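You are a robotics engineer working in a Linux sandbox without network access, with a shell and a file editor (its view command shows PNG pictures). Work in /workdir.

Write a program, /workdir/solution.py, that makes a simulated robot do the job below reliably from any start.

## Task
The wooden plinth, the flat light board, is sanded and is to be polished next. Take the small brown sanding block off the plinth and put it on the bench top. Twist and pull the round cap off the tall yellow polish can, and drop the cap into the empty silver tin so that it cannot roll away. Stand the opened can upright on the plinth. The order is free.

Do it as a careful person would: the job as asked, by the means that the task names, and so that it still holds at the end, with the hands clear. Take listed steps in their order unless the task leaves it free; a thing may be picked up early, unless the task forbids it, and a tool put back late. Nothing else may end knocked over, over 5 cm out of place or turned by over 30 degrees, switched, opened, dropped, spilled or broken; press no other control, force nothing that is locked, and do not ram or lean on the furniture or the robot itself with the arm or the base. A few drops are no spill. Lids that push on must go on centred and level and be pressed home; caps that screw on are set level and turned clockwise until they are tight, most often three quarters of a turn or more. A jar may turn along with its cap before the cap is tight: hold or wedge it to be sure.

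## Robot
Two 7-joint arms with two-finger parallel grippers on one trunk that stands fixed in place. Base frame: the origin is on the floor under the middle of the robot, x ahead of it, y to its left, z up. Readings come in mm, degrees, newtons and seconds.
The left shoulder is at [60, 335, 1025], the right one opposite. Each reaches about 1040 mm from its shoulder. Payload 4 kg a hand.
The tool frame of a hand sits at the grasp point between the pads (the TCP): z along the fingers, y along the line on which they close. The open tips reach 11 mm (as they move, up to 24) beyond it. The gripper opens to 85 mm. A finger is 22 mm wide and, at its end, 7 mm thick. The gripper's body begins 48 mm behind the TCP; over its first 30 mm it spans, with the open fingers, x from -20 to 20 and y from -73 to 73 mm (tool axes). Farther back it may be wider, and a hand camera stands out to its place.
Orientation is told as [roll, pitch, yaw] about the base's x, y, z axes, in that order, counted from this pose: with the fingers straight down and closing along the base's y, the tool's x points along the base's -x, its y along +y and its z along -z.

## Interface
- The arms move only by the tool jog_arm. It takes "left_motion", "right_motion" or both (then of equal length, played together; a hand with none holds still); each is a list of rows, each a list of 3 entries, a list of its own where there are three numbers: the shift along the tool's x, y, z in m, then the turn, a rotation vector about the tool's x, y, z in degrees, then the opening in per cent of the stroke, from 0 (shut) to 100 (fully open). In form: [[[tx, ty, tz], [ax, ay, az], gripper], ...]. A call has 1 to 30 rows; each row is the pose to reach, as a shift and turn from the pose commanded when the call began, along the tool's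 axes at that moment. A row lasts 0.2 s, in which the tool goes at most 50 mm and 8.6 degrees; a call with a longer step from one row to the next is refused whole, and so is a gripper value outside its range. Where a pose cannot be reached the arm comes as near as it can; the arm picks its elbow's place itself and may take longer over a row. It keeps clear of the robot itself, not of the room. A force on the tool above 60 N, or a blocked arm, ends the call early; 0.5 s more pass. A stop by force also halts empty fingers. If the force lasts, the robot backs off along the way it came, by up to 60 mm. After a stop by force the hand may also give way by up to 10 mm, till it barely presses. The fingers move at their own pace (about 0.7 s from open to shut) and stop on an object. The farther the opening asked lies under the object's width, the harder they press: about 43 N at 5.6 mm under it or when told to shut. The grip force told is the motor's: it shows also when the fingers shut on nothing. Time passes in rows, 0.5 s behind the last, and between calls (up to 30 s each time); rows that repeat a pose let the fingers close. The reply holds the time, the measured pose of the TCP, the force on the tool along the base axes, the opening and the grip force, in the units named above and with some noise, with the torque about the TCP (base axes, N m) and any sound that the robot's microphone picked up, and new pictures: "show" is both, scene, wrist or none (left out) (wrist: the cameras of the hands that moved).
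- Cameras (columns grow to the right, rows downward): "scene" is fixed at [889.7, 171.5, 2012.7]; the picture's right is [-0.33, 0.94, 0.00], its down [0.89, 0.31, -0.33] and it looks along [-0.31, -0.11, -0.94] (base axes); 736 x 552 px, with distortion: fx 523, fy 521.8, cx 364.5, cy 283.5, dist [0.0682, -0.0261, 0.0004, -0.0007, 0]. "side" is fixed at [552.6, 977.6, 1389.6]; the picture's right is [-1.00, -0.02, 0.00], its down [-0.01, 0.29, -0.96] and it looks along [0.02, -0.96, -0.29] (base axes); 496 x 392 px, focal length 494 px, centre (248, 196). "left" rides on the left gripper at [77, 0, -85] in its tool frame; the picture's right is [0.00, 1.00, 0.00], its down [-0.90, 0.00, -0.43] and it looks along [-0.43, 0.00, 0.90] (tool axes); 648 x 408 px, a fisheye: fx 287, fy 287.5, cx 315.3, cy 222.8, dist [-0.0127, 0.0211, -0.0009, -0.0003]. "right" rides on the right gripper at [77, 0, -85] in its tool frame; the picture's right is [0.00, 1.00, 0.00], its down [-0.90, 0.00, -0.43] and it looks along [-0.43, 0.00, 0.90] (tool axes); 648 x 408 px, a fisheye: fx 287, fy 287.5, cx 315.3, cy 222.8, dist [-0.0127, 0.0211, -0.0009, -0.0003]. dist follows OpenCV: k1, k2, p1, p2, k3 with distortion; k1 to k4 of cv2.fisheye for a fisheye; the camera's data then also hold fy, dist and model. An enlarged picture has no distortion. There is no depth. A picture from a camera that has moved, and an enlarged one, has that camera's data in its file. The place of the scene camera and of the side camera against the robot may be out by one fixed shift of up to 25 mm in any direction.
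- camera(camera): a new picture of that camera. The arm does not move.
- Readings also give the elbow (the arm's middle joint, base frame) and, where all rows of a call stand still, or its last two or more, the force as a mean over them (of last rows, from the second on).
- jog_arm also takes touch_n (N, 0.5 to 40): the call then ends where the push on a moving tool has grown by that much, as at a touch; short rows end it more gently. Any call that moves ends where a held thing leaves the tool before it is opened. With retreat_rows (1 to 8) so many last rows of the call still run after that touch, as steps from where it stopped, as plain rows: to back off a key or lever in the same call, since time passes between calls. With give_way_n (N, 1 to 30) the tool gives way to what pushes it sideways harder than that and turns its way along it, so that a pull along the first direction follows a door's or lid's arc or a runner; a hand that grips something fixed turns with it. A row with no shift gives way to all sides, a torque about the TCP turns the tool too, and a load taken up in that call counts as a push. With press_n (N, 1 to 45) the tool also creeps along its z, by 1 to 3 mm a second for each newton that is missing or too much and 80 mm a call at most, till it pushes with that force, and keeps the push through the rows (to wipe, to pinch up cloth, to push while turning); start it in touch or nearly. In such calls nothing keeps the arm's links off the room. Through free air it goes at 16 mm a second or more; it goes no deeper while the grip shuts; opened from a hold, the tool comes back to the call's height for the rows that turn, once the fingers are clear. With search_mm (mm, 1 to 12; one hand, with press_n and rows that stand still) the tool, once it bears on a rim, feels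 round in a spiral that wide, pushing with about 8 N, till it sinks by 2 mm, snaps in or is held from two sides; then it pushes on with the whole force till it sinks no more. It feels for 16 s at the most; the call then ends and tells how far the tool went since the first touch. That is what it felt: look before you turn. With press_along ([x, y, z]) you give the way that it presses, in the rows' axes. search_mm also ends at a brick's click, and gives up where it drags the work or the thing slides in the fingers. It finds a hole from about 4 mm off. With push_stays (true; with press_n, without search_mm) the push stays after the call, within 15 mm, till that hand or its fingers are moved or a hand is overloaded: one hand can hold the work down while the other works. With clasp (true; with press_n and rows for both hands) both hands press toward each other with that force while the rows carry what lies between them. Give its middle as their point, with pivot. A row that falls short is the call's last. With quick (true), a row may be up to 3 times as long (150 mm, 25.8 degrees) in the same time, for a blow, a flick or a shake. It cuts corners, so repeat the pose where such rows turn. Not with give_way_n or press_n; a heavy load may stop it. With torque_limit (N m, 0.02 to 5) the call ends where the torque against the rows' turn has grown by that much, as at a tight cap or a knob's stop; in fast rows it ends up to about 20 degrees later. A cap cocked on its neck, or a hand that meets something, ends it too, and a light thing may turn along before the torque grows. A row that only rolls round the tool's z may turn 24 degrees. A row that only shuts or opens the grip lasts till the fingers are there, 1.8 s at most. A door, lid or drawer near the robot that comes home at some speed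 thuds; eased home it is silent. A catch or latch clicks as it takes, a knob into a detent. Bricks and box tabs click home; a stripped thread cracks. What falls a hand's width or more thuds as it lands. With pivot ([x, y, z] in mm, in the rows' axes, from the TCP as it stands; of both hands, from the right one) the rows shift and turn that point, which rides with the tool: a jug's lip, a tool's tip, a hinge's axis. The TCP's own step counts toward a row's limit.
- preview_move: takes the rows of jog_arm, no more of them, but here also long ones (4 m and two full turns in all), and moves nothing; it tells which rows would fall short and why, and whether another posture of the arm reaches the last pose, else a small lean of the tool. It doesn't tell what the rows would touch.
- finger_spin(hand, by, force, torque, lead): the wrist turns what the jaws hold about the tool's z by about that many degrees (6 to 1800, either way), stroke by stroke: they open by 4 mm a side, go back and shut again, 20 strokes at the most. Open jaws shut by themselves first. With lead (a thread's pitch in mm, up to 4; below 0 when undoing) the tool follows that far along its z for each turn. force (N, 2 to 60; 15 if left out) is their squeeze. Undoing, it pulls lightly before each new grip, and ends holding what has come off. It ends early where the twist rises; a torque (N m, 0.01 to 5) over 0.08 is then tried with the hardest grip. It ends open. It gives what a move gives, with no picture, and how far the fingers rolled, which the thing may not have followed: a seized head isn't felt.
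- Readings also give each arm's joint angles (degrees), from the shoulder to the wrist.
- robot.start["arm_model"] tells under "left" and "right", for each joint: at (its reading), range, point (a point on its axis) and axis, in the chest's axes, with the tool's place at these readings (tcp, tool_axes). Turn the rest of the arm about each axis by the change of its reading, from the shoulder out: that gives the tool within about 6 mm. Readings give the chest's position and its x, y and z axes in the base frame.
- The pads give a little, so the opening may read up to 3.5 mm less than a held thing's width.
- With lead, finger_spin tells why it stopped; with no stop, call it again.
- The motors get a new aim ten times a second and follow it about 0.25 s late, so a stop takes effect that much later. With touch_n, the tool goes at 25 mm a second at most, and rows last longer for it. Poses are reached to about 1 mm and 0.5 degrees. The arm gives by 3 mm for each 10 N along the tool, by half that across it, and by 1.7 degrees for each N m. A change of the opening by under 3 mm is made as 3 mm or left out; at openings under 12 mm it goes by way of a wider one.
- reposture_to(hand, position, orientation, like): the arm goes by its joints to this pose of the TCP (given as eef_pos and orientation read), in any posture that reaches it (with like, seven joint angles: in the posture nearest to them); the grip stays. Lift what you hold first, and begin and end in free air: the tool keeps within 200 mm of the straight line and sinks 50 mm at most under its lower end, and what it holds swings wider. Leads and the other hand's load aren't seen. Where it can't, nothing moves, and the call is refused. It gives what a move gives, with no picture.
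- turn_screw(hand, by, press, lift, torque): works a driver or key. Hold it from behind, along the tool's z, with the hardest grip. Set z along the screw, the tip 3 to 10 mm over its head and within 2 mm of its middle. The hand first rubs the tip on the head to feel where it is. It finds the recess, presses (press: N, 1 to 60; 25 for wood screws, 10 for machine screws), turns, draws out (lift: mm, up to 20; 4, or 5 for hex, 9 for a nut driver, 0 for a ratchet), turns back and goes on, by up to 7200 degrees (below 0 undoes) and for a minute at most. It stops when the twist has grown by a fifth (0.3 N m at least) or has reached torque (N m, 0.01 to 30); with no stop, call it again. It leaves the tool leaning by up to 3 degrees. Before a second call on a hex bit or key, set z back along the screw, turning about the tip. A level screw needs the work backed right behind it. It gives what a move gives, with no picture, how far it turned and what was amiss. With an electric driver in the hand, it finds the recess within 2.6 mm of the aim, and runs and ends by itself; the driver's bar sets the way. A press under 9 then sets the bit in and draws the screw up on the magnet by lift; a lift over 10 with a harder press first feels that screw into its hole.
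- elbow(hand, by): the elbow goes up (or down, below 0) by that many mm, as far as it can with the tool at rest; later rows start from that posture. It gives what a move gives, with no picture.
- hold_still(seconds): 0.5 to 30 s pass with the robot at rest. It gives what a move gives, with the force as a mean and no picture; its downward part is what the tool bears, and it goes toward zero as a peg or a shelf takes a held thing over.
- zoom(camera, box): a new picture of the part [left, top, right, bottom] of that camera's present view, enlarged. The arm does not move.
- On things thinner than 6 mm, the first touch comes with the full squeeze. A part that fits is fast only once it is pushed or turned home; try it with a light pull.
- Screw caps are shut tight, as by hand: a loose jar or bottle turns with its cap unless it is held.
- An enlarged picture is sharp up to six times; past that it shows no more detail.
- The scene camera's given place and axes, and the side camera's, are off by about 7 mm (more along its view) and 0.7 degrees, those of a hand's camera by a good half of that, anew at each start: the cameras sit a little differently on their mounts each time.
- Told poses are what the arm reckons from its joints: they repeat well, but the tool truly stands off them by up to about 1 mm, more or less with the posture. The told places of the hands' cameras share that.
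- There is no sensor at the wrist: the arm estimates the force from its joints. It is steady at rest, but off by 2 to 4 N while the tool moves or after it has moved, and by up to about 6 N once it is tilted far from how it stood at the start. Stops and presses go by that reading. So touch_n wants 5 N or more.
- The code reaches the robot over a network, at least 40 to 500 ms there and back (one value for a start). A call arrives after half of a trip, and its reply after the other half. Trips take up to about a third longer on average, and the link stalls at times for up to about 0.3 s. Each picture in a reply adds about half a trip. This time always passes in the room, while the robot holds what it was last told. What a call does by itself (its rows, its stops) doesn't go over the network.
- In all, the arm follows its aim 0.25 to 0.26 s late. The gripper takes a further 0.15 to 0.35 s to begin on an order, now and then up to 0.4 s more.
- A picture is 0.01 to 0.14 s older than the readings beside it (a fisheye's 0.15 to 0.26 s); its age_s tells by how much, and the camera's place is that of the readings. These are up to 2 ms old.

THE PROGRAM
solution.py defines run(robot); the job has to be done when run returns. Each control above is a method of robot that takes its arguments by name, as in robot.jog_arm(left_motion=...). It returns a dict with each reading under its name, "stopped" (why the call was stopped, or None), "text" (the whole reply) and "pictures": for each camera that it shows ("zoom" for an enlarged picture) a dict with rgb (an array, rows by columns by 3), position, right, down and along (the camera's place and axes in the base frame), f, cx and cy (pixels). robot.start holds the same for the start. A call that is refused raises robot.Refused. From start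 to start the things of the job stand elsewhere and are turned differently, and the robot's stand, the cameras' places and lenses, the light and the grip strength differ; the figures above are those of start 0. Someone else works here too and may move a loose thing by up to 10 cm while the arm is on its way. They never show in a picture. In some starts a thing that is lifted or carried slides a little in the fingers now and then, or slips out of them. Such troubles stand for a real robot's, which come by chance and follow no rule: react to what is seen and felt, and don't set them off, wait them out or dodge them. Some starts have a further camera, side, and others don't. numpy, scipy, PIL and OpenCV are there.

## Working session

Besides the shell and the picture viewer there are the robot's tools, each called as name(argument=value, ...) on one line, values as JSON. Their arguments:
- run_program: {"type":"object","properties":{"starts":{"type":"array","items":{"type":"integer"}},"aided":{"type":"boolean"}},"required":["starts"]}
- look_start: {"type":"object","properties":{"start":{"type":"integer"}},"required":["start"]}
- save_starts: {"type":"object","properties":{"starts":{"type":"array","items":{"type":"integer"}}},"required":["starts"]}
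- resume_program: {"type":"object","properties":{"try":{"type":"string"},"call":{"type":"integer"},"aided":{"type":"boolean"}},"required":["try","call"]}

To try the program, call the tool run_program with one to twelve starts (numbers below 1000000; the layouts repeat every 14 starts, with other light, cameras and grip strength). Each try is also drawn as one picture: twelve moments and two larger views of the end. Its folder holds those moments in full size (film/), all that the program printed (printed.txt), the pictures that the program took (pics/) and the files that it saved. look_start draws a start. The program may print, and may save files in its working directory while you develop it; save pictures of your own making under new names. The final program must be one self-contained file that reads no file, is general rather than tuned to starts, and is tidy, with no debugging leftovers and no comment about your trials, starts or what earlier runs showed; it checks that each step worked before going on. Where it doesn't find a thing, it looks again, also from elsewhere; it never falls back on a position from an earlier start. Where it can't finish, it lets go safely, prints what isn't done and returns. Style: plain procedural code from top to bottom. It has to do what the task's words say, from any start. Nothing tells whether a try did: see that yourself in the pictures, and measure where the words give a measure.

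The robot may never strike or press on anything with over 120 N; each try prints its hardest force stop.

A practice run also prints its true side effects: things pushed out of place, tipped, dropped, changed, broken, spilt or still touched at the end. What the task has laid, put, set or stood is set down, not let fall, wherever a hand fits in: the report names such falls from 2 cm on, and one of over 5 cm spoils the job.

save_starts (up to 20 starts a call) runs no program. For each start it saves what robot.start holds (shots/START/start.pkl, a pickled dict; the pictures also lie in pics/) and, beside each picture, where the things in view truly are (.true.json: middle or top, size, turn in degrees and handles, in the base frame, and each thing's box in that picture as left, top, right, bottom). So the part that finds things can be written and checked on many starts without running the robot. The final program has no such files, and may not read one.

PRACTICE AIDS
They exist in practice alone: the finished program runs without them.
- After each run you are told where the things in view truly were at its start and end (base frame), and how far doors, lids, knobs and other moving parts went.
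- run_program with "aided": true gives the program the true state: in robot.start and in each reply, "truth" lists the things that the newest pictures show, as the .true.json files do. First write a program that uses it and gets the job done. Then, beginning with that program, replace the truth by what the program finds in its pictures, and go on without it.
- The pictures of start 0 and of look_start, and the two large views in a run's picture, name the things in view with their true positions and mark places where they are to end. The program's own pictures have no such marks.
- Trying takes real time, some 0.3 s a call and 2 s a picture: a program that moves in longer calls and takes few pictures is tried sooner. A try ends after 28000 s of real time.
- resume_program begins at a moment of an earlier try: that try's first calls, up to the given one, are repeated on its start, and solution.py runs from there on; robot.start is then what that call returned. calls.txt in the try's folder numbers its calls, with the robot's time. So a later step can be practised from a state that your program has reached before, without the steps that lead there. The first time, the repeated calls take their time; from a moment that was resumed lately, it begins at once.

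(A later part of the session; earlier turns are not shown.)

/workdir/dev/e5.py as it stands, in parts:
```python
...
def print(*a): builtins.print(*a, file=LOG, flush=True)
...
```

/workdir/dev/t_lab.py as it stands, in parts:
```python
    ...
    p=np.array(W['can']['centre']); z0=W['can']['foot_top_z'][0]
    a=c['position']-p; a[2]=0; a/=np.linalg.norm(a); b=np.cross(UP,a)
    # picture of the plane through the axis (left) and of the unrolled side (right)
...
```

View /workdir/view/a.png

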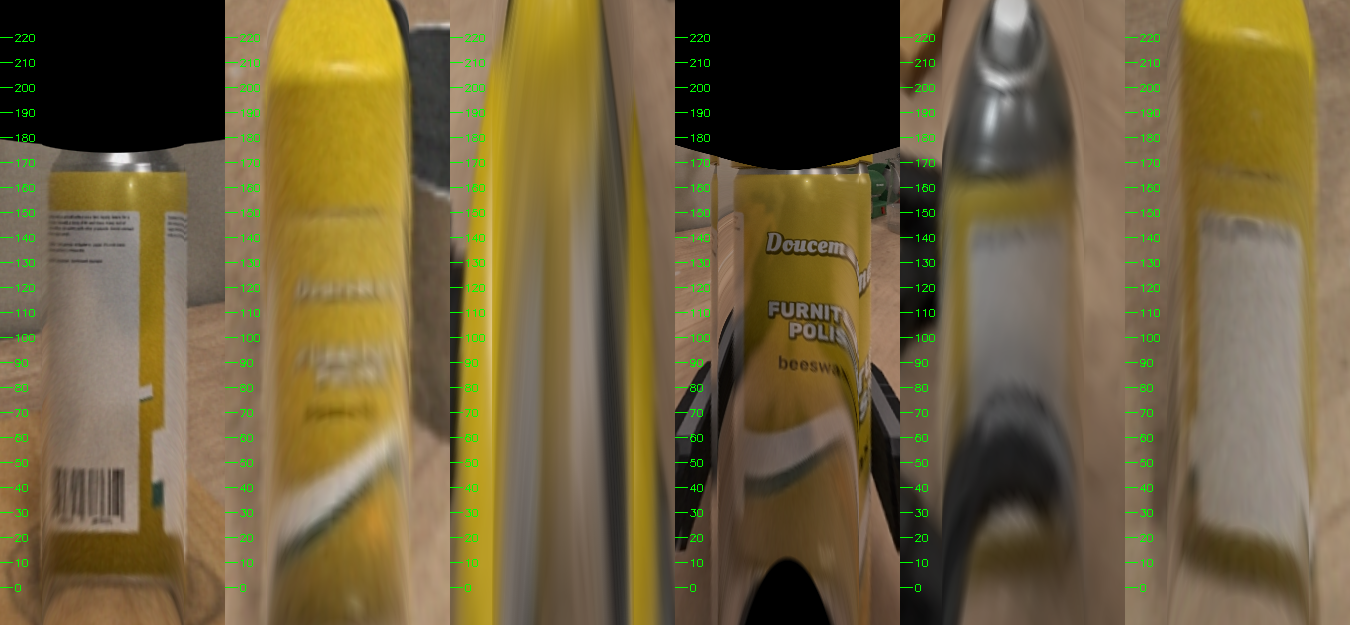

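```bash
cd /workdir; mkdir -p src; cat > src/a_head.py <<'E'
"""Clear the plinth, open the polish can, drop its cap in the tin and stand the can on the plinth.

Lengths are in mm and angles in degrees, in the base frame. The place of a thing is [x, y, heading].
"""
from types import SimpleNamespace

import cv2
import numpy as np
from scipy.spatial.transform import Rotation

BENCH = 880.0
PLINTH = np.array([260.0, 130.0, 25.0])
BLOCK = np.array([110.0, 62.0, 30.0])
CAN_RADIUS, CAN_BAND, CAN_SHOULDER, CAN_HEIGHT = 28.0, 149.0, 165.0, 216.0
CAP_HEIGHT = 52.0
TIN_RADIUS, TIN_HEIGHT = 50.0, 115.0

UP = np.array([0.0, 0.0, 1.0])
FINGERS_DOWN = np.diag([-1.0, 1.0, -1.0])


# ---------------------------------------------------------------- geometry

def length(v):
    return np.linalg.norm(v, axis=-1)


def ramp(x, zero, one):
    return np.clip((x - zero) / (one - zero), 0, 1)


def level(heading):
    """Horizontal unit vectors."""
    a = np.radians(heading)
    return np.stack([np.cos(a), np.sin(a), np.zeros_like(a)], -1)


def at_height(place, z):
    place = np.asarray(place, float)
    return np.stack(np.broadcast_arrays(place[..., 0], place[..., 1], z), -1)


def grid(*axes):
    return np.stack(np.meshgrid(*axes, indexing="ij"), -1).reshape(-1, len(axes)).astype(float)


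def outside(place, size, points):
    """How far points lie outside the footprint of a box; below 0 inside."""
    offset = at_height(points, 0.0) - at_height(place, 0.0)
    return np.maximum(np.abs(offset @ level(place[2])) - size[0] / 2,
                      np.abs(offset @ level(place[2] + 90)) - size[1] / 2)


def support(job, points):
    """Height of the surface under points: the plinth's top or the bench."""
    if "plinth" not in job.places:
        return np.full(np.shape(points)[:-1], BENCH)
    return BENCH + PLINTH[2] * (outside(job.places["plinth"], PLINTH, points) < 0)
E
cat > src/b_see.py <<'E'


# ---------------------------------------------------------------- pictures

def project(cam, points):
    """Pixels of points."""
    d = (points - cam["position"]) @ np.array([cam["right"], cam["down"], cam["along"]]).T
    if cam.get("model") == "fisheye":
        r = np.hypot(d[..., 0], d[..., 1]) + 1e-9
        t = np.arctan2(r, d[..., 2])
        scale = t * np.polyval(np.r_[cam["dist"][::-1], 1], t * t) / r
    else:
        scale = 1 / np.maximum(d[..., 2], 1)
    return np.stack([cam["cx"] + cam["f"] * d[..., 0] * scale,
                     cam["cy"] + cam.get("fy", cam["f"]) * d[..., 1] * scale], -1).astype(np.float32)


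def sample(layer, pixels):
    return cv2.remap(layer, pixels, None, cv2.INTER_LINEAR)


def tints(rgb):
    """Log ratios red/green and green/blue, and log brightness."""
    r, g, b = np.moveaxis(np.log(cv2.GaussianBlur(rgb.astype(np.float32), (0, 0), 0.8) + 4), 2, 0)
    return np.dstack([r - g, g - b, g])


def bench_tint(cam):
    """The bench's own colour in a camera that overlooks it."""
    points = at_height(grid(np.arange(650, 1050, 10), np.arange(-500, 250, 10)), BENCH)
    found = sample(tints(cam["rgb"]), project(cam, points[None]))[0]
    return np.median(found[found[:, 2] > 3], 0)


def make_view(cam, tint, tcp, axes, width):
    """A hand camera's picture with its colour layers, and the mask of what the fingers leave clear."""
    red, warm, light = np.moveaxis(tints(cam["rgb"]) - tint, 2, 0)
    clear = cv2.erode((cv2.blur(cam["rgb"].max(2), (9, 9)) > 7).astype(np.float32), np.ones((9, 9)))
    for side in (-1, 1):
        for box in (grid([-12, 12], side * (width / 2 + np.array([-1, 14])), np.linspace(-35, 20, 6)),
                    grid([-18, 18], side * np.array([width / 2 - 3, 75]), np.linspace(-75, -28, 6))):
            cv2.fillConvexPoly(clear, cv2.convexHull(project(cam, tcp + box @ axes.T).astype(np.int32)), 0)
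    yellow = ramp(warm, 0.38, 0.62) * ramp(np.abs(red), 0.4, 0.25)
    grey = ramp(-red - warm, 0.1, 0.26)
    orange = ramp(warm, 0.06, 0.16) * ramp(red, -0.02, 0.03) * ramp(red, 0.35, 0.25) * (1 - yellow)
    return dict(cam, clear=clear, yellow=yellow, grey=grey, orange=orange, painted=yellow + grey / 2,
                hollow=np.maximum(grey * ramp(np.abs(red - warm), 0.25, 0.12), yellow * ramp(light, -0.6, -0.9)))


def speckle_view(view, centre, half):
    """The view redrawn from straight above at 1.5 mm a pixel, with a layer for the block's speckle."""
    height = view["position"][2] - centre[2]
    n = int(half / 1.5)
    offsets = np.arange(-n, n + 1) * 1.5
    pixels = project(view, centre + at_height(grid(offsets, offsets), 0.0).reshape(2 * n + 1, 2 * n + 1, 3))
    light = np.log(sample(view["rgb"][..., 1].astype(np.float32), pixels) + 8)
    grain = np.sqrt(np.maximum(cv2.cornerMinEigenVal(cv2.GaussianBlur(light, (0, 0), 0.6), 5), 0))
    orange = cv2.GaussianBlur(sample(view["orange"], pixels), (0, 0), 1.2)
    shift = (view["position"] - centre) / 1.5
    return dict(position=view["position"], right=level(90), down=level(0), along=-UP, f=height / 1.5,
                cx=n + shift[1], cy=n + shift[0], clear=sample(view["clear"], pixels), grain=grain,
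                speckle=ramp(grain, GRAIN[0], GRAIN[1]) * ramp(orange, 0.2, 0.6))
GRAIN = [0.004, 0.014]

# ---------------------------------------------------------------- outlines, as points and outward directions

def box_outline(eye, places, foot, size):
    points, outward = [], []
    for side in range(4):
        out, along = level(places[:, 2] + 90 * side), level(places[:, 2] + 90 * side + 90)
        middle = at_height(places, foot) + out * size[side % 2] / 2
        middle[:, 2] += size[2] * (((eye - middle) * out).sum(1) < 0)
        span = np.linspace(-0.42, 0.42, 8 if side % 2 == 0 else 14) * size[1 - side % 2]
        points.append(middle[:, None] + span[:, None] * along[:, None])
        outward.append(np.repeat(out[:, None], len(span), 1))
    return np.hstack(points), np.hstack(outward)


def ring_outline(centres, radius):
    out = level(np.arange(0, 360, 10.0))
    return centres[:, None] + radius * out, np.broadcast_to(out, (len(centres),) + out.shape)


def drum_outline(eye, foot, axis, low, high, ends):
    """Outline of the can between two heights along its axis.

    ends names for the lower and the upper end what bounds it: "face" its flat end, "edge" the near
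    edge of its side, None nothing.
    """
    axis = np.broadcast_to(axis, foot.shape)[:, None]
    foot = foot[:, None]
    eye_height = ((eye - foot) * axis).sum(2, keepdims=True)
    toward = eye - foot - eye_height * axis
    distance = length(toward)[..., None] + 1e-6
    toward /= distance
    across = np.cross(axis, toward)
    limb = np.arccos(np.minimum(CAN_RADIUS / distance, 1))
    heights = np.linspace(low + 3, high - 3, 12)[:, None]
    points, outward = [], []
    for side in (-1, 1):
        out = toward * np.cos(limb) + side * across * np.sin(limb)
        points.append(foot + CAN_RADIUS * out + heights * axis)
        outward.append(np.repeat(out, len(heights), 1))
    arc = np.linspace(-0.85, 0.85, 12)[:, None]
    for end, height, sign in zip(ends, (low, high), (-1, 1)):
        if end:
            far = (sign * (eye_height - height) > 0) & (end == "face")
            angle = np.where(far, np.pi + arc * (np.pi - limb), arc * limb)
            out = toward * np.cos(angle) + across * np.sin(angle)
            points.append(foot + (CAN_RADIUS - 2 * far) * out + (height - 2 * sign * far) * axis)
            outward.append(np.where(far, 0.8 * out + 0.6 * sign * axis, sign * axis))
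    return np.hstack(points), np.hstack(outward)


def contrast(view, layer, outline, margin):
    """How much more of a layer lies just inside each outline than just outside; 1 is a perfect match."""
    points, outward = outline
    pixels = project(view, points)
    step = project(view, points + outward) - pixels
    step *= np.maximum(margin, 1.3 / (length(step)[..., None] + 1e-3))
    clear = sample(view["clear"], pixels - step) * sample(view["clear"], pixels + step)
    rise = sample(view[layer], pixels - step) - sample(view[layer], pixels + step)
    return (rise * clear).sum(1) / np.maximum(clear.sum(1), 0.5 * clear.shape[1])


def can_match(view, foot, axis, capped, margin):
    eye = view["position"]
    if capped:
        top = contrast(view, "yellow", drum_outline(eye, foot, axis, CAN_BAND, CAN_HEIGHT, (None, "face")), margin)
    else:
        top = contrast(view, "yellow", drum_outline(eye, foot, axis, CAN_BAND, CAN_SHOULDER, (None, "edge")), margin)
    body = contrast(view, "painted", drum_outline(eye, foot, axis, 2, CAN_BAND, ("face", None)), margin)
    return (top + body) / 2


def match(job, view, name, places, margin):
    """How well the view shows the thing at each of these places."""
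    eye, foot = view["position"], support(job, places)
    if name == "plinth":
        return contrast(view, "orange", box_outline(eye, places, BENCH, PLINTH), margin)
    if name == "block":
        return contrast(view, "speckle", box_outline(eye, places, foot, BLOCK), max(margin, 4))
    if name == "tin":
        return contrast(view, "hollow", ring_outline(at_height(places, BENCH + TIN_HEIGHT), TIN_RADIUS), margin)
    if name == "cap":
        return contrast(view, "yellow", drum_outline(eye, at_height(places, foot), UP, 0, CAP_HEIGHT, ("face", "face")), margin)
    return can_match(view, at_height(places, foot), UP, job.capped, margin)


def search(score, trials, steps):
    """The best of the trials, refined, and its score. score(trials, margin) rates many at once."""
    coarse = np.concatenate([score(part, 0.8 * steps[0]) for part in np.array_split(trials, len(trials) // 3000 + 1)])
    around = grid(*[[-1, 0, 1] if step else [0] for step in steps]) * steps
    best = trials[np.argsort(-coarse)[:6]]
    for scale in (0.5, 0.5, 0.25, 0.25, 0.12, 0.12, 0.06, 0.06):
        near = best[:, None] + scale * around
        rated = score(near.reshape(-1, 3), max(1.6 * scale * steps[0], 1.0)).reshape(len(best), -1)
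        best = near[np.arange(len(best)), rated.argmax(1)]
    rated = (score(best, 2.0) + score(best, 6.0)) / 2
    return best[rated.argmax()], float(rated.max())


def locate(job, view, name, near=None):
    """The thing's place in a view and the quality of the match; near limits the search."""
    if near is None:
        xs, ys, headings = np.arange(480, 1120, 12), np.arange(-750, 420, 12), np.arange(-90, 90, 12)
    else:
        xs, ys = near[0] + np.arange(-120, 121, 8), near[1] + np.arange(-120, 121, 8)
        headings = near[2] + np.arange(-48, 49, 12)
    turns = name in ("plinth", "block")
    if name == "block":
        view = speckle_view(view, np.array([xs.mean(), ys.mean(), BENCH + 45]), np.ptp(ys) / 2 + 90)
    return search(lambda places, margin: match(job, view, name, places, margin),
                  grid(xs, ys, headings if turns else [0]), np.array([xs[1] - xs[0], ys[1] - ys[0], 12 * turns]))
E
cat > dev/t_see.py <<'E'
import pickle,sys,glob,time
exec(open('src/a_head.py').read()); exec(open('src/b_see.py').read())
def axes_of(rpy): return Rotation.from_euler('xyz', rpy, degrees=True).as_matrix() @ FINGERS_DOWN
def load(f,tint):
    r=pickle.load(open(f,'rb')); h,c=list(r['pictures'].items())[0]; n=r['now']
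    if h not in tint: tint[h]=bench_tint(c)
    return r,h,make_view(c,tint[h],np.array(n[h+'_eef_pos']),axes_of(n[h+'_orientation']),n[h+'_gripper_width'])
if __name__=='__main__':
  names=sys.argv[1].split(','); pat=sys.argv[2].split(','); glob_=len(sys.argv)>3
  for s in range(12):
    tint={}; 
    for f in sorted(glob.glob(f'runs/006_start{s}/look*_[lr]*.pkl')):
        k=f.split('look')[1][:3]
        if k not in pat+['002','004']: continue
        r,h,v=load(f,tint)
        if k not in pat: continue
        W=r['W']; T={n:np.r_[t['centre'][:2],(t.get('yaw',0)+90)%180-90] for n,t in W.items()}
        job=SimpleNamespace(places={'plinth':T['plinth']},capped=abs(W['cap']['centre'][2]-W['can']['centre'][2]-93)<5)
        o=f'{s:2d} {k} {h[0]}'
        for n in names:
            t0=time.time(); p,q=locate(job,v,n,None if glob_ else T[n]+[13,-21,5]); e=p-T[n]
            o+=f' | {n} {e[0]:6.1f} {e[1]:6.1f}'+(f' {e[2]:5.1f}' if n in('block','plinth') else '')+f' q{q:.2f} {time.time()-t0:.1f}s'
        print(o)
E
python3 dev/t_see.py plinth,block,can,tin 002,004,006 g
```

```text
 0 002 l | plinth   -7.0    9.3   0.7 q0.69 0.8s | block  -12.3   14.4   2.3 q0.60 0.7s | can   -6.3   14.3 q0.51 0.1s | tin  -21.2   17.3 q0.54 0.0s
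 0 004 r | plinth    2.0    7.0   0.0 q0.87 0.7s | block    3.4   -0.4  -3.8 q0.52 0.6s | can    0.6    4.8 q0.49 0.1s | tin    0.4   -2.2 q0.58 0.0s
 0 006 l | plinth   -8.4    5.4   0.0 q0.72 0.7s | block   51.4  -22.9   1.4 q0.39 0.6s | can  340.3 -469.3 q0.09 0.1s | tin   -9.2   10.6 q0.66 0.0s
 1 002 l | plinth    5.7   -7.4   0.0 q0.97 0.6s | block  -80.4   34.4   0.7 q0.49 0.6s | can   11.4  -13.0 q0.76 0.1s | tin    1.6  -17.0 q0.61 0.0s
 1 004 r | plinth   -1.7   -2.3  -0.7 q0.63 0.6s | block  -91.0  -61.6   0.0 q0.54 0.6s | can   -1.3    1.3 q0.62 0.1s | tin   -0.1   -3.4 q0.69 0.0s
 1 006 l | plinth    2.0   -4.6   0.0 q0.92 0.6s | block   62.8  -35.9  -0.1 q0.44 0.6s | can    7.0  -11.7 q0.63 0.1s | tin    0.7  -19.9 q0.61 0.0s
 2 002 l | plinth   -7.8    6.7   0.0 q0.68 0.6s | block  -96.3   57.0   0.0 q0.52 0.5s | can  -11.4    6.4 q0.62 0.1s | tin   24.7  -42.3 q0.36 0.0s
 2 004 r | plinth   -4.8   -3.8   0.0 q0.64 0.6s | block  -91.0  -54.0  -1.4 q0.49 0.6s | can   -0.3    2.7 q0.63 0.1s | tin   -7.4   -2.3 q0.70 0.0s
 2 006 l | plinth   -6.2    0.8   0.0 q0.68 0.6s | block   76.3    2.3 -90.0 q0.52 0.6s | can   -1.0    4.3 q0.54 0.1s | tin   -3.7   15.4 q0.55 0.0s
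 3 002 l | plinth    4.3   -4.3   0.0 q0.92 0.6s | block  -86.6   47.4   0.0 q0.54 0.6s | can    3.4  -15.7 q0.61 0.1s | tin   -3.7  -10.0 q0.40 0.0s
 3 004 r | plinth    0.4    0.2   0.7 q0.83 0.6s | block    4.3   -2.8  -1.6 q0.48 0.6s | can    6.3    7.3 q0.49 0.1s | tin   -1.6   -0.9 q0.81 0.0s
 3 006 l | plinth   -1.7    0.3   0.0 q0.91 0.6s | block -102.3   -5.7 -92.3 q0.52 0.5s | can   12.4  633.8 q0.12 0.1s | tin   -3.0   -6.4 q0.76 0.0s
 4 002 l | plinth    5.4   -7.0   0.0 q0.97 0.6s | block -102.6    7.3 -90.0 q0.54 0.6s | can    8.0  -13.3 q0.64 0.1s | tin    0.3  -17.3 q0.53 0.0s
 4 004 r | plinth    5.4    2.7   0.7 q0.59 0.7s | block   -1.3   -5.4   3.7 q0.53 0.5s | can    2.1    4.1 q0.59 0.1s | tin    0.3    4.4 q0.73 0.0s
 4 006 l | plinth    1.8   -4.0   0.0 q0.92 0.6s | block   87.3   -9.3 -93.0 q0.50 0.5s | can    4.3  -12.7 q0.61 0.1s | tin   -4.9  -14.3 q0.55 0.0s
 5 002 l | plinth   -2.3    2.6   0.0 q0.72 0.6s | block  -89.3   54.3  -0.7 q0.57 0.6s | can   -1.4    1.2 q0.56 0.1s | tin   40.6  -68.6 q0.38 0.0s
 5 004 r | plinth    3.0    6.2   0.0 q0.93 0.6s | block  -88.6  -41.0   1.4 q0.56 0.6s | can    0.7    7.4 q0.65 0.1s | tin   -1.4    1.3 q0.81 0.0s
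 5 006 l | plinth    1.4    1.0   0.0 q0.84 0.6s | block -100.6    1.0 -87.8 q0.55 0.6s | can   68.3  118.3 q0.19 0.1s | tin  315.8  -88.1 q0.24 0.0s
 6 002 l | plinth   -6.3   -4.4   0.0 q0.69 0.6s | block -119.4   12.0 -89.2 q0.56 0.6s | can   -4.3   -7.4 q0.59 0.1s | tin  -15.7    0.0 q0.45 0.0s
 6 004 r | plinth   -2.6    2.3   0.0 q0.59 0.6s | block   -7.8  -51.7  51.1 q0.44 0.6s | can   -3.4   -2.2 q0.51 0.1s | tin   -3.0   -5.9 q0.57 0.0s
 6 006 l | plinth   -6.2   -6.1   0.0 q0.66 0.6s | block   75.6   -8.3 -90.0 q0.56 0.5s | can  287.4 -577.4 q0.09 0.1s | tin   -2.9   -3.0 q0.79 0.0s
 7 002 l | plinth    0.4   -1.7   0.0 q0.89 0.6s | block   42.6   37.3   1.4 q0.53 0.5s | can   -2.0   -4.0 q0.71 0.1s | tin    6.4  -90.0 q0.40 0.0s
 7 004 r | plinth    7.2    8.7   0.0 q0.85 0.6s | block  -82.1  -49.8  -2.9 q0.50 0.5s | can    4.0    6.7 q0.50 0.1s | tin    2.0    2.3 q0.81 0.0s
 7 006 l | plinth    1.3   -1.7   0.0 q0.86 0.6s | block   83.0    0.4 -90.0 q0.50 0.5s | can   -6.4  -32.6 q0.66 0.1s | tin   39.6  -90.7 q0.35 0.0s
 8 002 l | plinth    8.6   -3.4   0.0 q0.91 0.5s | block   13.7  -14.7  -1.6 q0.60 0.5s | can    7.6  -10.7 q0.68 0.1s | tin    5.7  -12.0 q0.53 0.0s
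 8 004 r | plinth    0.3    5.4  -0.7 q0.63 0.5s | block   -2.7  -48.4  -1.4 q0.44 0.5s | can    3.7    8.0 q0.61 0.1s | tin   -1.7   -2.2 q0.61 0.0s
 8 006 l | plinth    1.8    0.3   0.0 q0.92 0.5s | block  -98.0   -7.3 -90.0 q0.50 0.5s | can  272.3 -583.7 q0.09 0.1s | tin    1.3   -6.8 q0.70 0.0s
 9 002 l | plinth   -5.0   -7.4  -0.7 q0.93 0.5s | block -113.7   15.6 -89.2 q0.46 0.5s | can   -2.7  -21.4 q0.64 0.1s | tin -105.6 -153.3 q0.37 0.0s
 9 004 r | plinth    1.0    1.4   0.0 q0.90 0.6s | block  -83.0  -50.3   1.4 q0.55 0.5s | can    4.7    3.2 q0.62 0.1s | tin    2.4   -0.3 q0.83 0.0s
 9 006 l | plinth   -2.7   -0.7  -0.7 q0.97 0.6s | block  -99.6   -6.7 -89.3 q0.50 0.5s | can   -5.0   -7.9 q0.63 0.1s | tin   -6.4   -8.6 q0.47 0.0s
10 002 l | plinth   -6.3   -4.3   0.0 q0.91 0.5s | block -118.0   18.3 -87.8 q0.53 0.5s | can   -2.7  -15.4 q0.63 0.1s | tin -122.3 -281.0 q0.39 0.0s
10 004 r | plinth    1.3   -3.6  -0.7 q0.60 0.5s | block  -85.1  -51.4  -0.7 q0.49 0.6s | can   -0.4    1.7 q0.53 0.1s | tin   -3.7    4.7 q0.61 0.0s
10 006 l | plinth   -7.7    0.3  -0.7 q0.96 0.6s | block   49.3  -29.0   3.0 q0.50 0.6s | can   -7.2   -9.7 q0.61 0.1s | tin   -8.9   -5.7 q0.46 0.0s
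11 002 l | plinth    7.3   -4.0   0.0 q0.96 0.6s | block  -80.4   38.0   0.7 q0.51 0.5s | can   12.0  -14.7 q0.73 0.1s | tin    1.3  -13.7 q0.58 0.0s
11 004 r | plinth   11.0    3.6  -0.7 q0.89 0.6s | block  -76.7  -58.0  -1.4 q0.54 0.5s | can   12.0    4.0 q0.63 0.1s | tin    3.6    1.2 q0.69 0.0s
11 006 l | plinth    1.3   -0.3   0.0 q0.95 0.6s | block   83.1    7.3 -90.6 q0.45 0.5s | can    2.2  -10.2 q0.75 0.1s | tin   -3.9   -6.3 q0.54 0.0s
```

```bash
cd /workdir; cat > dev/t_grain.py <<'E'
import sys; sys.argv=sys.argv[:1]
exec(open('dev/t_see.py').read().split("if __name__")[0])
rows=[]
for s in (0,1,4,5,8,10):
    tint={}; row=[]
    for k in ('002_left','004_right','006_left','008_left','012_left'):
        try: r,h,v=load(f'runs/006_start{s}/look{k}.pkl',tint)
        except Exception as e: row.append(row[0]*0); continue
        c=np.array(r['W']['block']['centre']); c[2]+=10
        sv=speckle_view(v,c,130); g=sv['grain']; n=g.shape[0]//2
        print(s,k,'in',np.percentile(g[n-20:n+28,n-12:n+12],[10,50,90]).round(4),'out',np.percentile(g[n-30:n+30,np.r_[n-38:n-30,n+30:n+38]],[50,90]).round(4))
        uv=project(v,c+at_height(grid(np.arange(-n,n+1)*1.5,np.arange(-n,n+1)*1.5),0.).reshape(2*n+1,2*n+1,3))
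        row.append(np.hstack([sample(v['rgb'],uv)[...,::-1],np.dstack([np.clip(g*8000,0,255)]*3).astype(np.uint8)]))
    rows.append(np.hstack(row))
cv2.imwrite('view/a.png',np.vstack(rows))
r,h,v=load('runs/006_start3/look006_left.pkl',{})
n=r['now']; tcp=np.array(n['left_eef_pos']); A=axes_of(n['left_orientation'])
im=cv2.resize(np.clip(v['rgb'][...,::-1]*1.6,0,255).astype(np.uint8),None,fx=4,fy=4,interpolation=cv2.INTER_CUBIC)
for p in project(v,tcp+grid([-11,11],[-49.5,-42.5,42.5,49.5],[-27,10.5])@A.T): cv2.circle(im,tuple(((p+0.5)*4).astype(int).tolist()),3,(0,0,255),-1)
cv2.imwrite('view/g.png',im[1000:,500:2100])
E
python3 dev/t_grain.py
```

```text
0 002_left in [0.0108 0.0186 0.0277] out [0.0074 0.0262]
0 004_right in [0.0056 0.0091 0.0157] out [0.0051 0.0154]
0 006_left in [0.0302 0.0459 0.0643] out [0.0094 0.0171]
0 008_left in [0.0489 0.0719 0.101 ] out [0.0293 0.2223]
0 012_left in [0.0422 0.0622 0.0883] out [0.0114 0.02  ]
1 002_left in [0.0335 0.0489 0.0757] out [0.0101 0.0159]
1 004_right in [0.0094 0.0139 0.0218] out [0.0125 0.0427]
1 006_left in [0.0445 0.0665 0.0968] out [0.0113 0.0173]
1 008_left in [0.047  0.075  0.1136] out [0.0308 0.1534]
1 012_left in [0.0494 0.0738 0.1078] out [0.012  0.0201]
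4 002_left in [0.0243 0.0384 0.0616] out [0.0109 0.0169]
4 004_right in [0.0078 0.0121 0.0183] out [0.0053 0.0241]
4 006_left in [0.0415 0.0601 0.086 ] out [0.0137 0.0202]
4 008_left in [0.0487 0.0751 0.1117] out [0.0354 0.1727]
4 012_left in [0.0461 0.0686 0.1003] out [0.0144 0.0205]
5 002_left in [0.0065 0.0103 0.0163] out [0.0116 0.037 ]
5 004_right in [0.0128 0.0206 0.0342] out [0.0084 0.0141]
5 006_left in [0.0283 0.0431 0.0583] out [0.0119 0.0171]
5 008_left in [0.0483 0.0739 0.103 ] out [0.0331 0.2353]
5 012_left in [0.0402 0.0586 0.0826] out [0.013  0.0207]
8 002_left in [0.014  0.0243 0.0373] out [0.0096 0.0199]
8 004_right in [0.0052 0.0093 0.016 ] out [0.006  0.0141]
8 006_left in [0.0458 0.0659 0.0956] out [0.0123 0.0187]
8 008_left in [0.0501 0.0778 0.1152] out [0.0323 0.1963]
8 012_left in [0.0501 0.0727 0.1038] out [0.0121 0.0193]
10 002_left in [0.0118 0.0188 0.0273] out [0.0127 0.0262]
10 004_right in [0.0052 0.0091 0.0142] out [0.0082 0.02  ]
10 006_left in [0.039  0.0569 0.0806] out [0.0169 0.0241]
10 008_left in [0.0501 0.0795 0.1147] out [0.0327 0.1108]
10 012_left in [0.0479 0.0711 0.1005] out [0.0136 0.0193]
```

View /workdir/view/a.png

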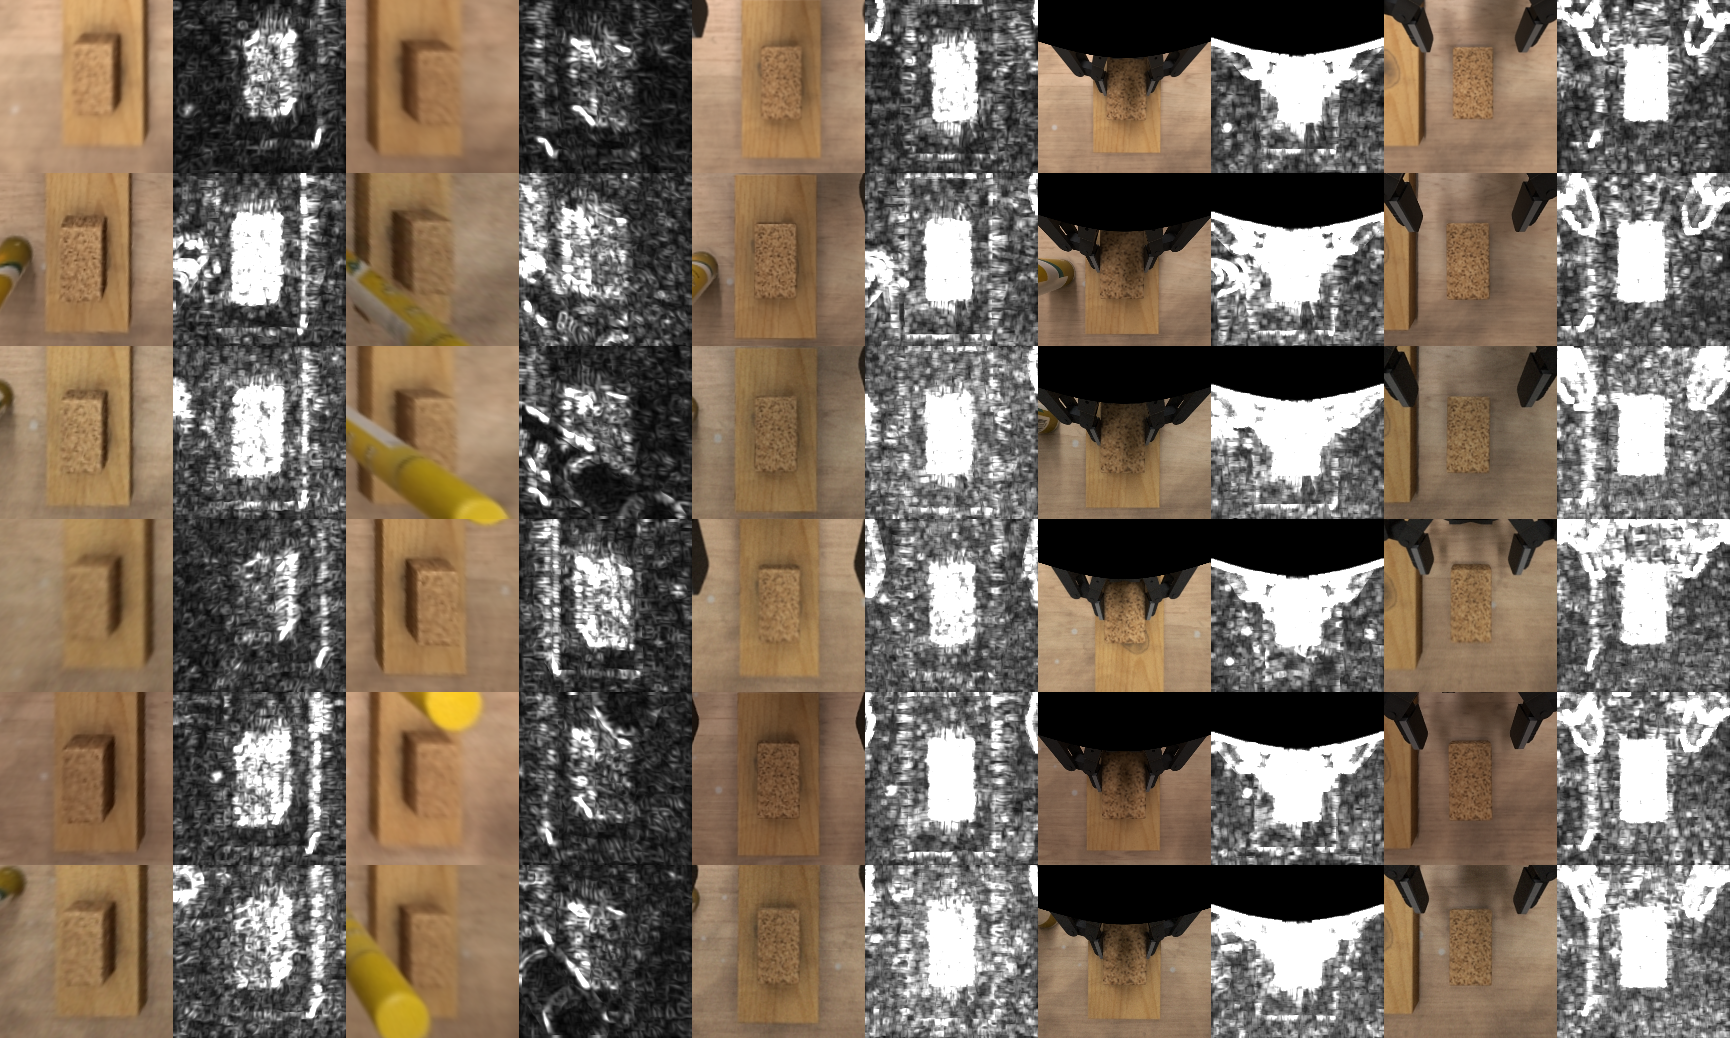

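View /workdir/view/g.png

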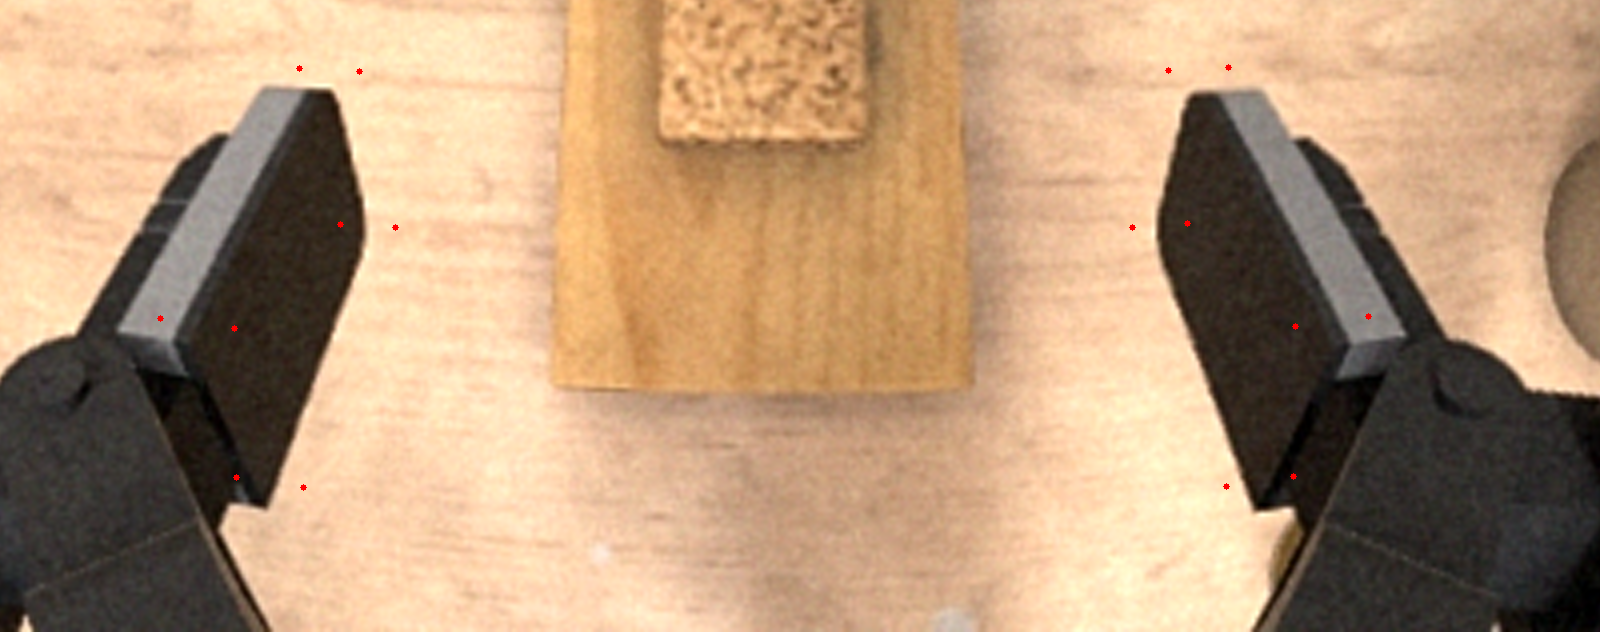

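```bash
cd /workdir; python3 - <<'E'
s=open('src/b_see.py').read()
s=s.replace('''    light = np.log(sample(view["rgb"][..., 1].astype(np.float32), pixels) + 8)
    grain = np.sqrt(np.maximum(cv2.cornerMinEigenVal(cv2.GaussianBlur(light, (0, 0), 0.6), 5), 0))
    orange = cv2.GaussianBlur(sample(view["orange"], pixels), (0, 0), 1.2)
''','''    light = cv2.GaussianBlur(np.log(view["rgb"].mean(2, dtype=np.float32) + 8), (0, 0), 0.6 * view["f"] / height)
    grain = np.sqrt(np.maximum(cv2.cornerMinEigenVal(cv2.GaussianBlur(sample(light, pixels), (0, 0), 0.6), 4), 0))
    orange = cv2.GaussianBlur(sample(view["orange"], pixels), (0, 0), 1.2)
''')
s=s.replace("GRAIN = [0.004, 0.014]","GRAIN = [0.013, 0.03]")
s+='''

def mount_error(cam, tcp, axes):
    """How far the camera sits from its told place, in tool axes, going by the open fingertips in its picture."""
    view = dict(cam, clear=np.ones(cam["rgb"].shape[:2], np.float32), dark=-tints(cam["rgb"])[..., 2])
    edges = [([-9, 42.5, 10.5], [9, 42.5, 10.5], [0, -1, 0]), ([-11, 42.5, -22], [-11, 42.5, 8], [0, -1, 0]),
             ([11, 43.5, 10.5], [11, 45, 10.5], [0, 0, 1]), ([11, 49.5, 4], [11, 49.5, 9], [0, 1, 0])]
    points = np.vstack([np.linspace(a, b, 6) * [1, side, 1] for a, b, _ in edges for side in (-1, 1)])
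    outward = np.vstack([np.tile(out, (6, 1)) * [1, side, 1] for _, _, out in edges for side in (-1, 1)])
    shifts = np.arange(-10, 11, 2)
    return search(lambda errors, margin: contrast(
        view, "dark", (tcp + (points - errors[:, None]) @ axes.T, outward @ axes.T), min(margin, 1.6) / 2),
        grid(shifts, shifts, shifts), np.array([2, 2, 2]))
'''
open('src/b_see.py','w').write(s)
E
cat > dev/t_cal.py <<'E'
exec(open('dev/t_see.py').read().split("if __name__")[0])
E=[]
for s in range(12):
  for h,ks in (('left',('006','012','016')),('right',('020','022'))):
    o=f'{s:2d} {h:5s}'
    for k in ks:
        try: r=pickle.load(open(f'runs/006_start{s}/look{k}_{h}.pkl','rb'))
        except: continue
        n=r['now']; 
        if n[h+'_gripper_width']<83: continue
        e,q=mount_error(r['pictures'][h],np.array(n[h+'_eef_pos']),axes_of(n[h+'_orientation']))
        o+=f' | {e.round(1)} q{q:.2f} w{n[h+"_gripper_width"]}'
    E.append(e); print(o)
print(np.mean(E,0),np.std(E,0))
E
python3 dev/t_cal.py; python3 dev/t_see.py block 006,008,012
```

```text
 0 left  | [5.6 2.9 0.1] q0.66 w85.1 | [5.  2.2 0.3] q0.53 w85.1 | [ 9.4  5.2 -6.1] q0.46 w85.1
 0 right | [-1.9 -0.5  2.9] q0.57 w85.1 | [ 0.2 -0.6  3.8] q0.51 w85.1
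 1 left  | [-4.  -3.9  6.1] q0.75 w85.1 | [-4.6 -3.6  4.3] q0.66 w84.8 | [-5.4 -2.9  4. ] q0.61 w84.8
 1 right | [-1.   0.5  1.4] q0.70 w85.1
 2 left  | [ 4.6  0.7 -2.6] q0.77 w85.2 | [ 6.1  1.1 -4.2] q0.62 w84.9 | [ 3.3  0.8 -4.6] q0.58 w84.9
 2 right | [ 6.6  1.2 -3.5] q0.60 w85.2
 3 left  | [-2.9  0.   7.6] q0.74 w85.1 | [-5.1 -0.2  6. ] q0.65 w84.7 | [-2.5  0.   5.8] q0.54 w84.7
 3 right | [2.6 0.9 1.1] q0.65 w85.1 | [1.7 1.4 0.9] q0.61 w85.1
 4 left  | [-5.4 -3.2  6.2] q0.71 w85.2 | [-5.2 -2.9  6.5] q0.56 w85.2 | [-7.1 -2.1  4.6] q0.57 w85.2
 4 right | [ 2.   3.2 -4.5] q0.63 w85.2
 5 left  | [ 0.5  0.  -0.4] q0.60 w85.2 | [ 1.5  0.4 -2. ] q0.51 w84.8 | [ 1.6  0.8 -2.2] q0.43 w84.8
 5 right | [-0.4  3.1  2.6] q0.67 w85.2 | [2.  2.5 3. ] q0.59 w85.2
 6 left  | [ 4.6 -6.  -4.9] q0.68 w85.1 | [ 5.  -6.3 -6.1] q0.62 w84.8 | [ 4.6 -6.3 -6.3] q0.60 w84.8
 6 right | [ 3.  -0.6 -1. ] q0.61 w85.1
 7 left  | [ 2.  -1.9 -1.5] q0.68 w85.1
 7 right
 8 left  | [-2.8  0.1  4.8] q0.77 w85.1 | [-3.1 -0.1  4.6] q0.68 w85.1 | [-2.5 -1.1  3.3] q0.62 w85.1
 8 right | [-0.4  3.1  4.7] q0.64 w85.1 | [-0.1  2.6  4.2] q0.65 w85.1
 9 left  | [0.6 0.5 4.7] q0.72 w85.3 | [0.4 0.5 3.6] q0.63 w84.8 | [0.3 1.1 3.6] q0.60 w84.8
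 9 right | [-0.9 -2.7  7.1] q0.76 w85.3
10 left  | [4.  0.5 8.6] q0.65 w85.3 | [1.8 1.1 9.2] q0.67 w85.3 | [ 5.  -0.1  9. ] q0.59 w85.3
10 right | [ 2.1  2.1 -2.7] q0.64 w85.3
11 left  | [-0.1  1.5  5.5] q0.70 w85.3 | [-1.6  0.6  4.5] q0.58 w85.3 | [-0.2  1.   4.4] q0.51 w85.3
11 right | [-1.5  0.2  7.2] q0.67 w85.3
[1.0275     0.10333333 1.18      ] [3.50639327 2.33681883 4.36152496]
 0 006 l | block   -6.5    6.0   0.6 q0.81 0.1s
 0 008 l | block   -3.4    6.5  -1.7 q0.64 0.1s
 0 012 l | block   -7.5    4.0  -1.7 q0.89 0.1s
 1 006 l | block    2.0   -3.5   1.2 q0.76 0.1s
 1 008 l | block    7.5   -3.5   2.0 q0.63 0.1s
 1 012 l | block    3.5   -3.5   0.6 q0.99 0.1s
 2 006 l | block   -4.1    3.5   0.6 q0.90 0.1s
 2 008 l | block    0.0    5.6  -4.8 q0.64 0.1s
 2 012 l | block   -6.5    2.0  -1.0 q0.82 0.1s
 3 006 l | block   -2.0    1.5   0.4 q0.63 0.1s
 3 008 l | block    7.5   -0.0   3.6 q0.67 0.1s
 3 012 l | block   -1.0   -1.0  -1.0 q0.99 0.1s
 4 006 l | block    4.5   -1.0  -4.7 q0.62 0.1s
 4 008 l | block    9.5   -2.5   2.7 q0.63 0.1s
 4 012 l | block    4.0   -3.5  -1.7 q0.98 0.1s
 5 006 l | block    0.0    2.0  -0.3 q0.77 0.1s
 5 008 l | block    3.0    3.0  -3.3 q0.65 0.1s
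 5 012 l | block   -2.5    1.0  -0.3 q0.81 0.1s
 6 006 l | block   -3.5   -7.0   0.4 q0.81 0.1s
 6 008 l | block    1.0   -9.0   7.3 q0.81 0.1s
 6 012 l | block   -6.0   -6.0  -0.3 q0.81 0.1s
 7 006 l | block   -0.5   -2.5   4.3 q0.74 0.1s
 7 008 l | block    4.4   -3.5   4.3 q0.64 0.1s
 7 012 l | block    1.0   -2.5   1.3 q0.96 0.1s
 8 006 l | block    4.0    1.0   0.6 q0.74 0.1s
 8 008 l | block    8.5   -0.4   2.6 q0.68 0.1s
 8 012 l | block    2.5    0.0   0.4 q0.99 0.1s
 9 006 l | block   -2.0    0.0  -1.7 q0.80 0.1s
 9 008 l | block    2.0    0.0   3.4 q0.64 0.1s
 9 012 l | block   -2.0    1.5  -1.7 q0.99 0.1s
10 006 l | block   -5.6    1.5  -0.3 q0.52 0.1s
10 008 l | block   -2.0    0.0   2.0 q0.55 0.1s
10 012 l | block   -6.5    1.5  -1.0 q0.99 0.1s
11 006 l | block    1.5   -1.0   3.6 q0.76 0.1s
11 008 l | block    3.5    1.0   2.0 q0.62 0.1s
11 012 l | block    1.5    2.0   0.4 q0.98 0.1s
```

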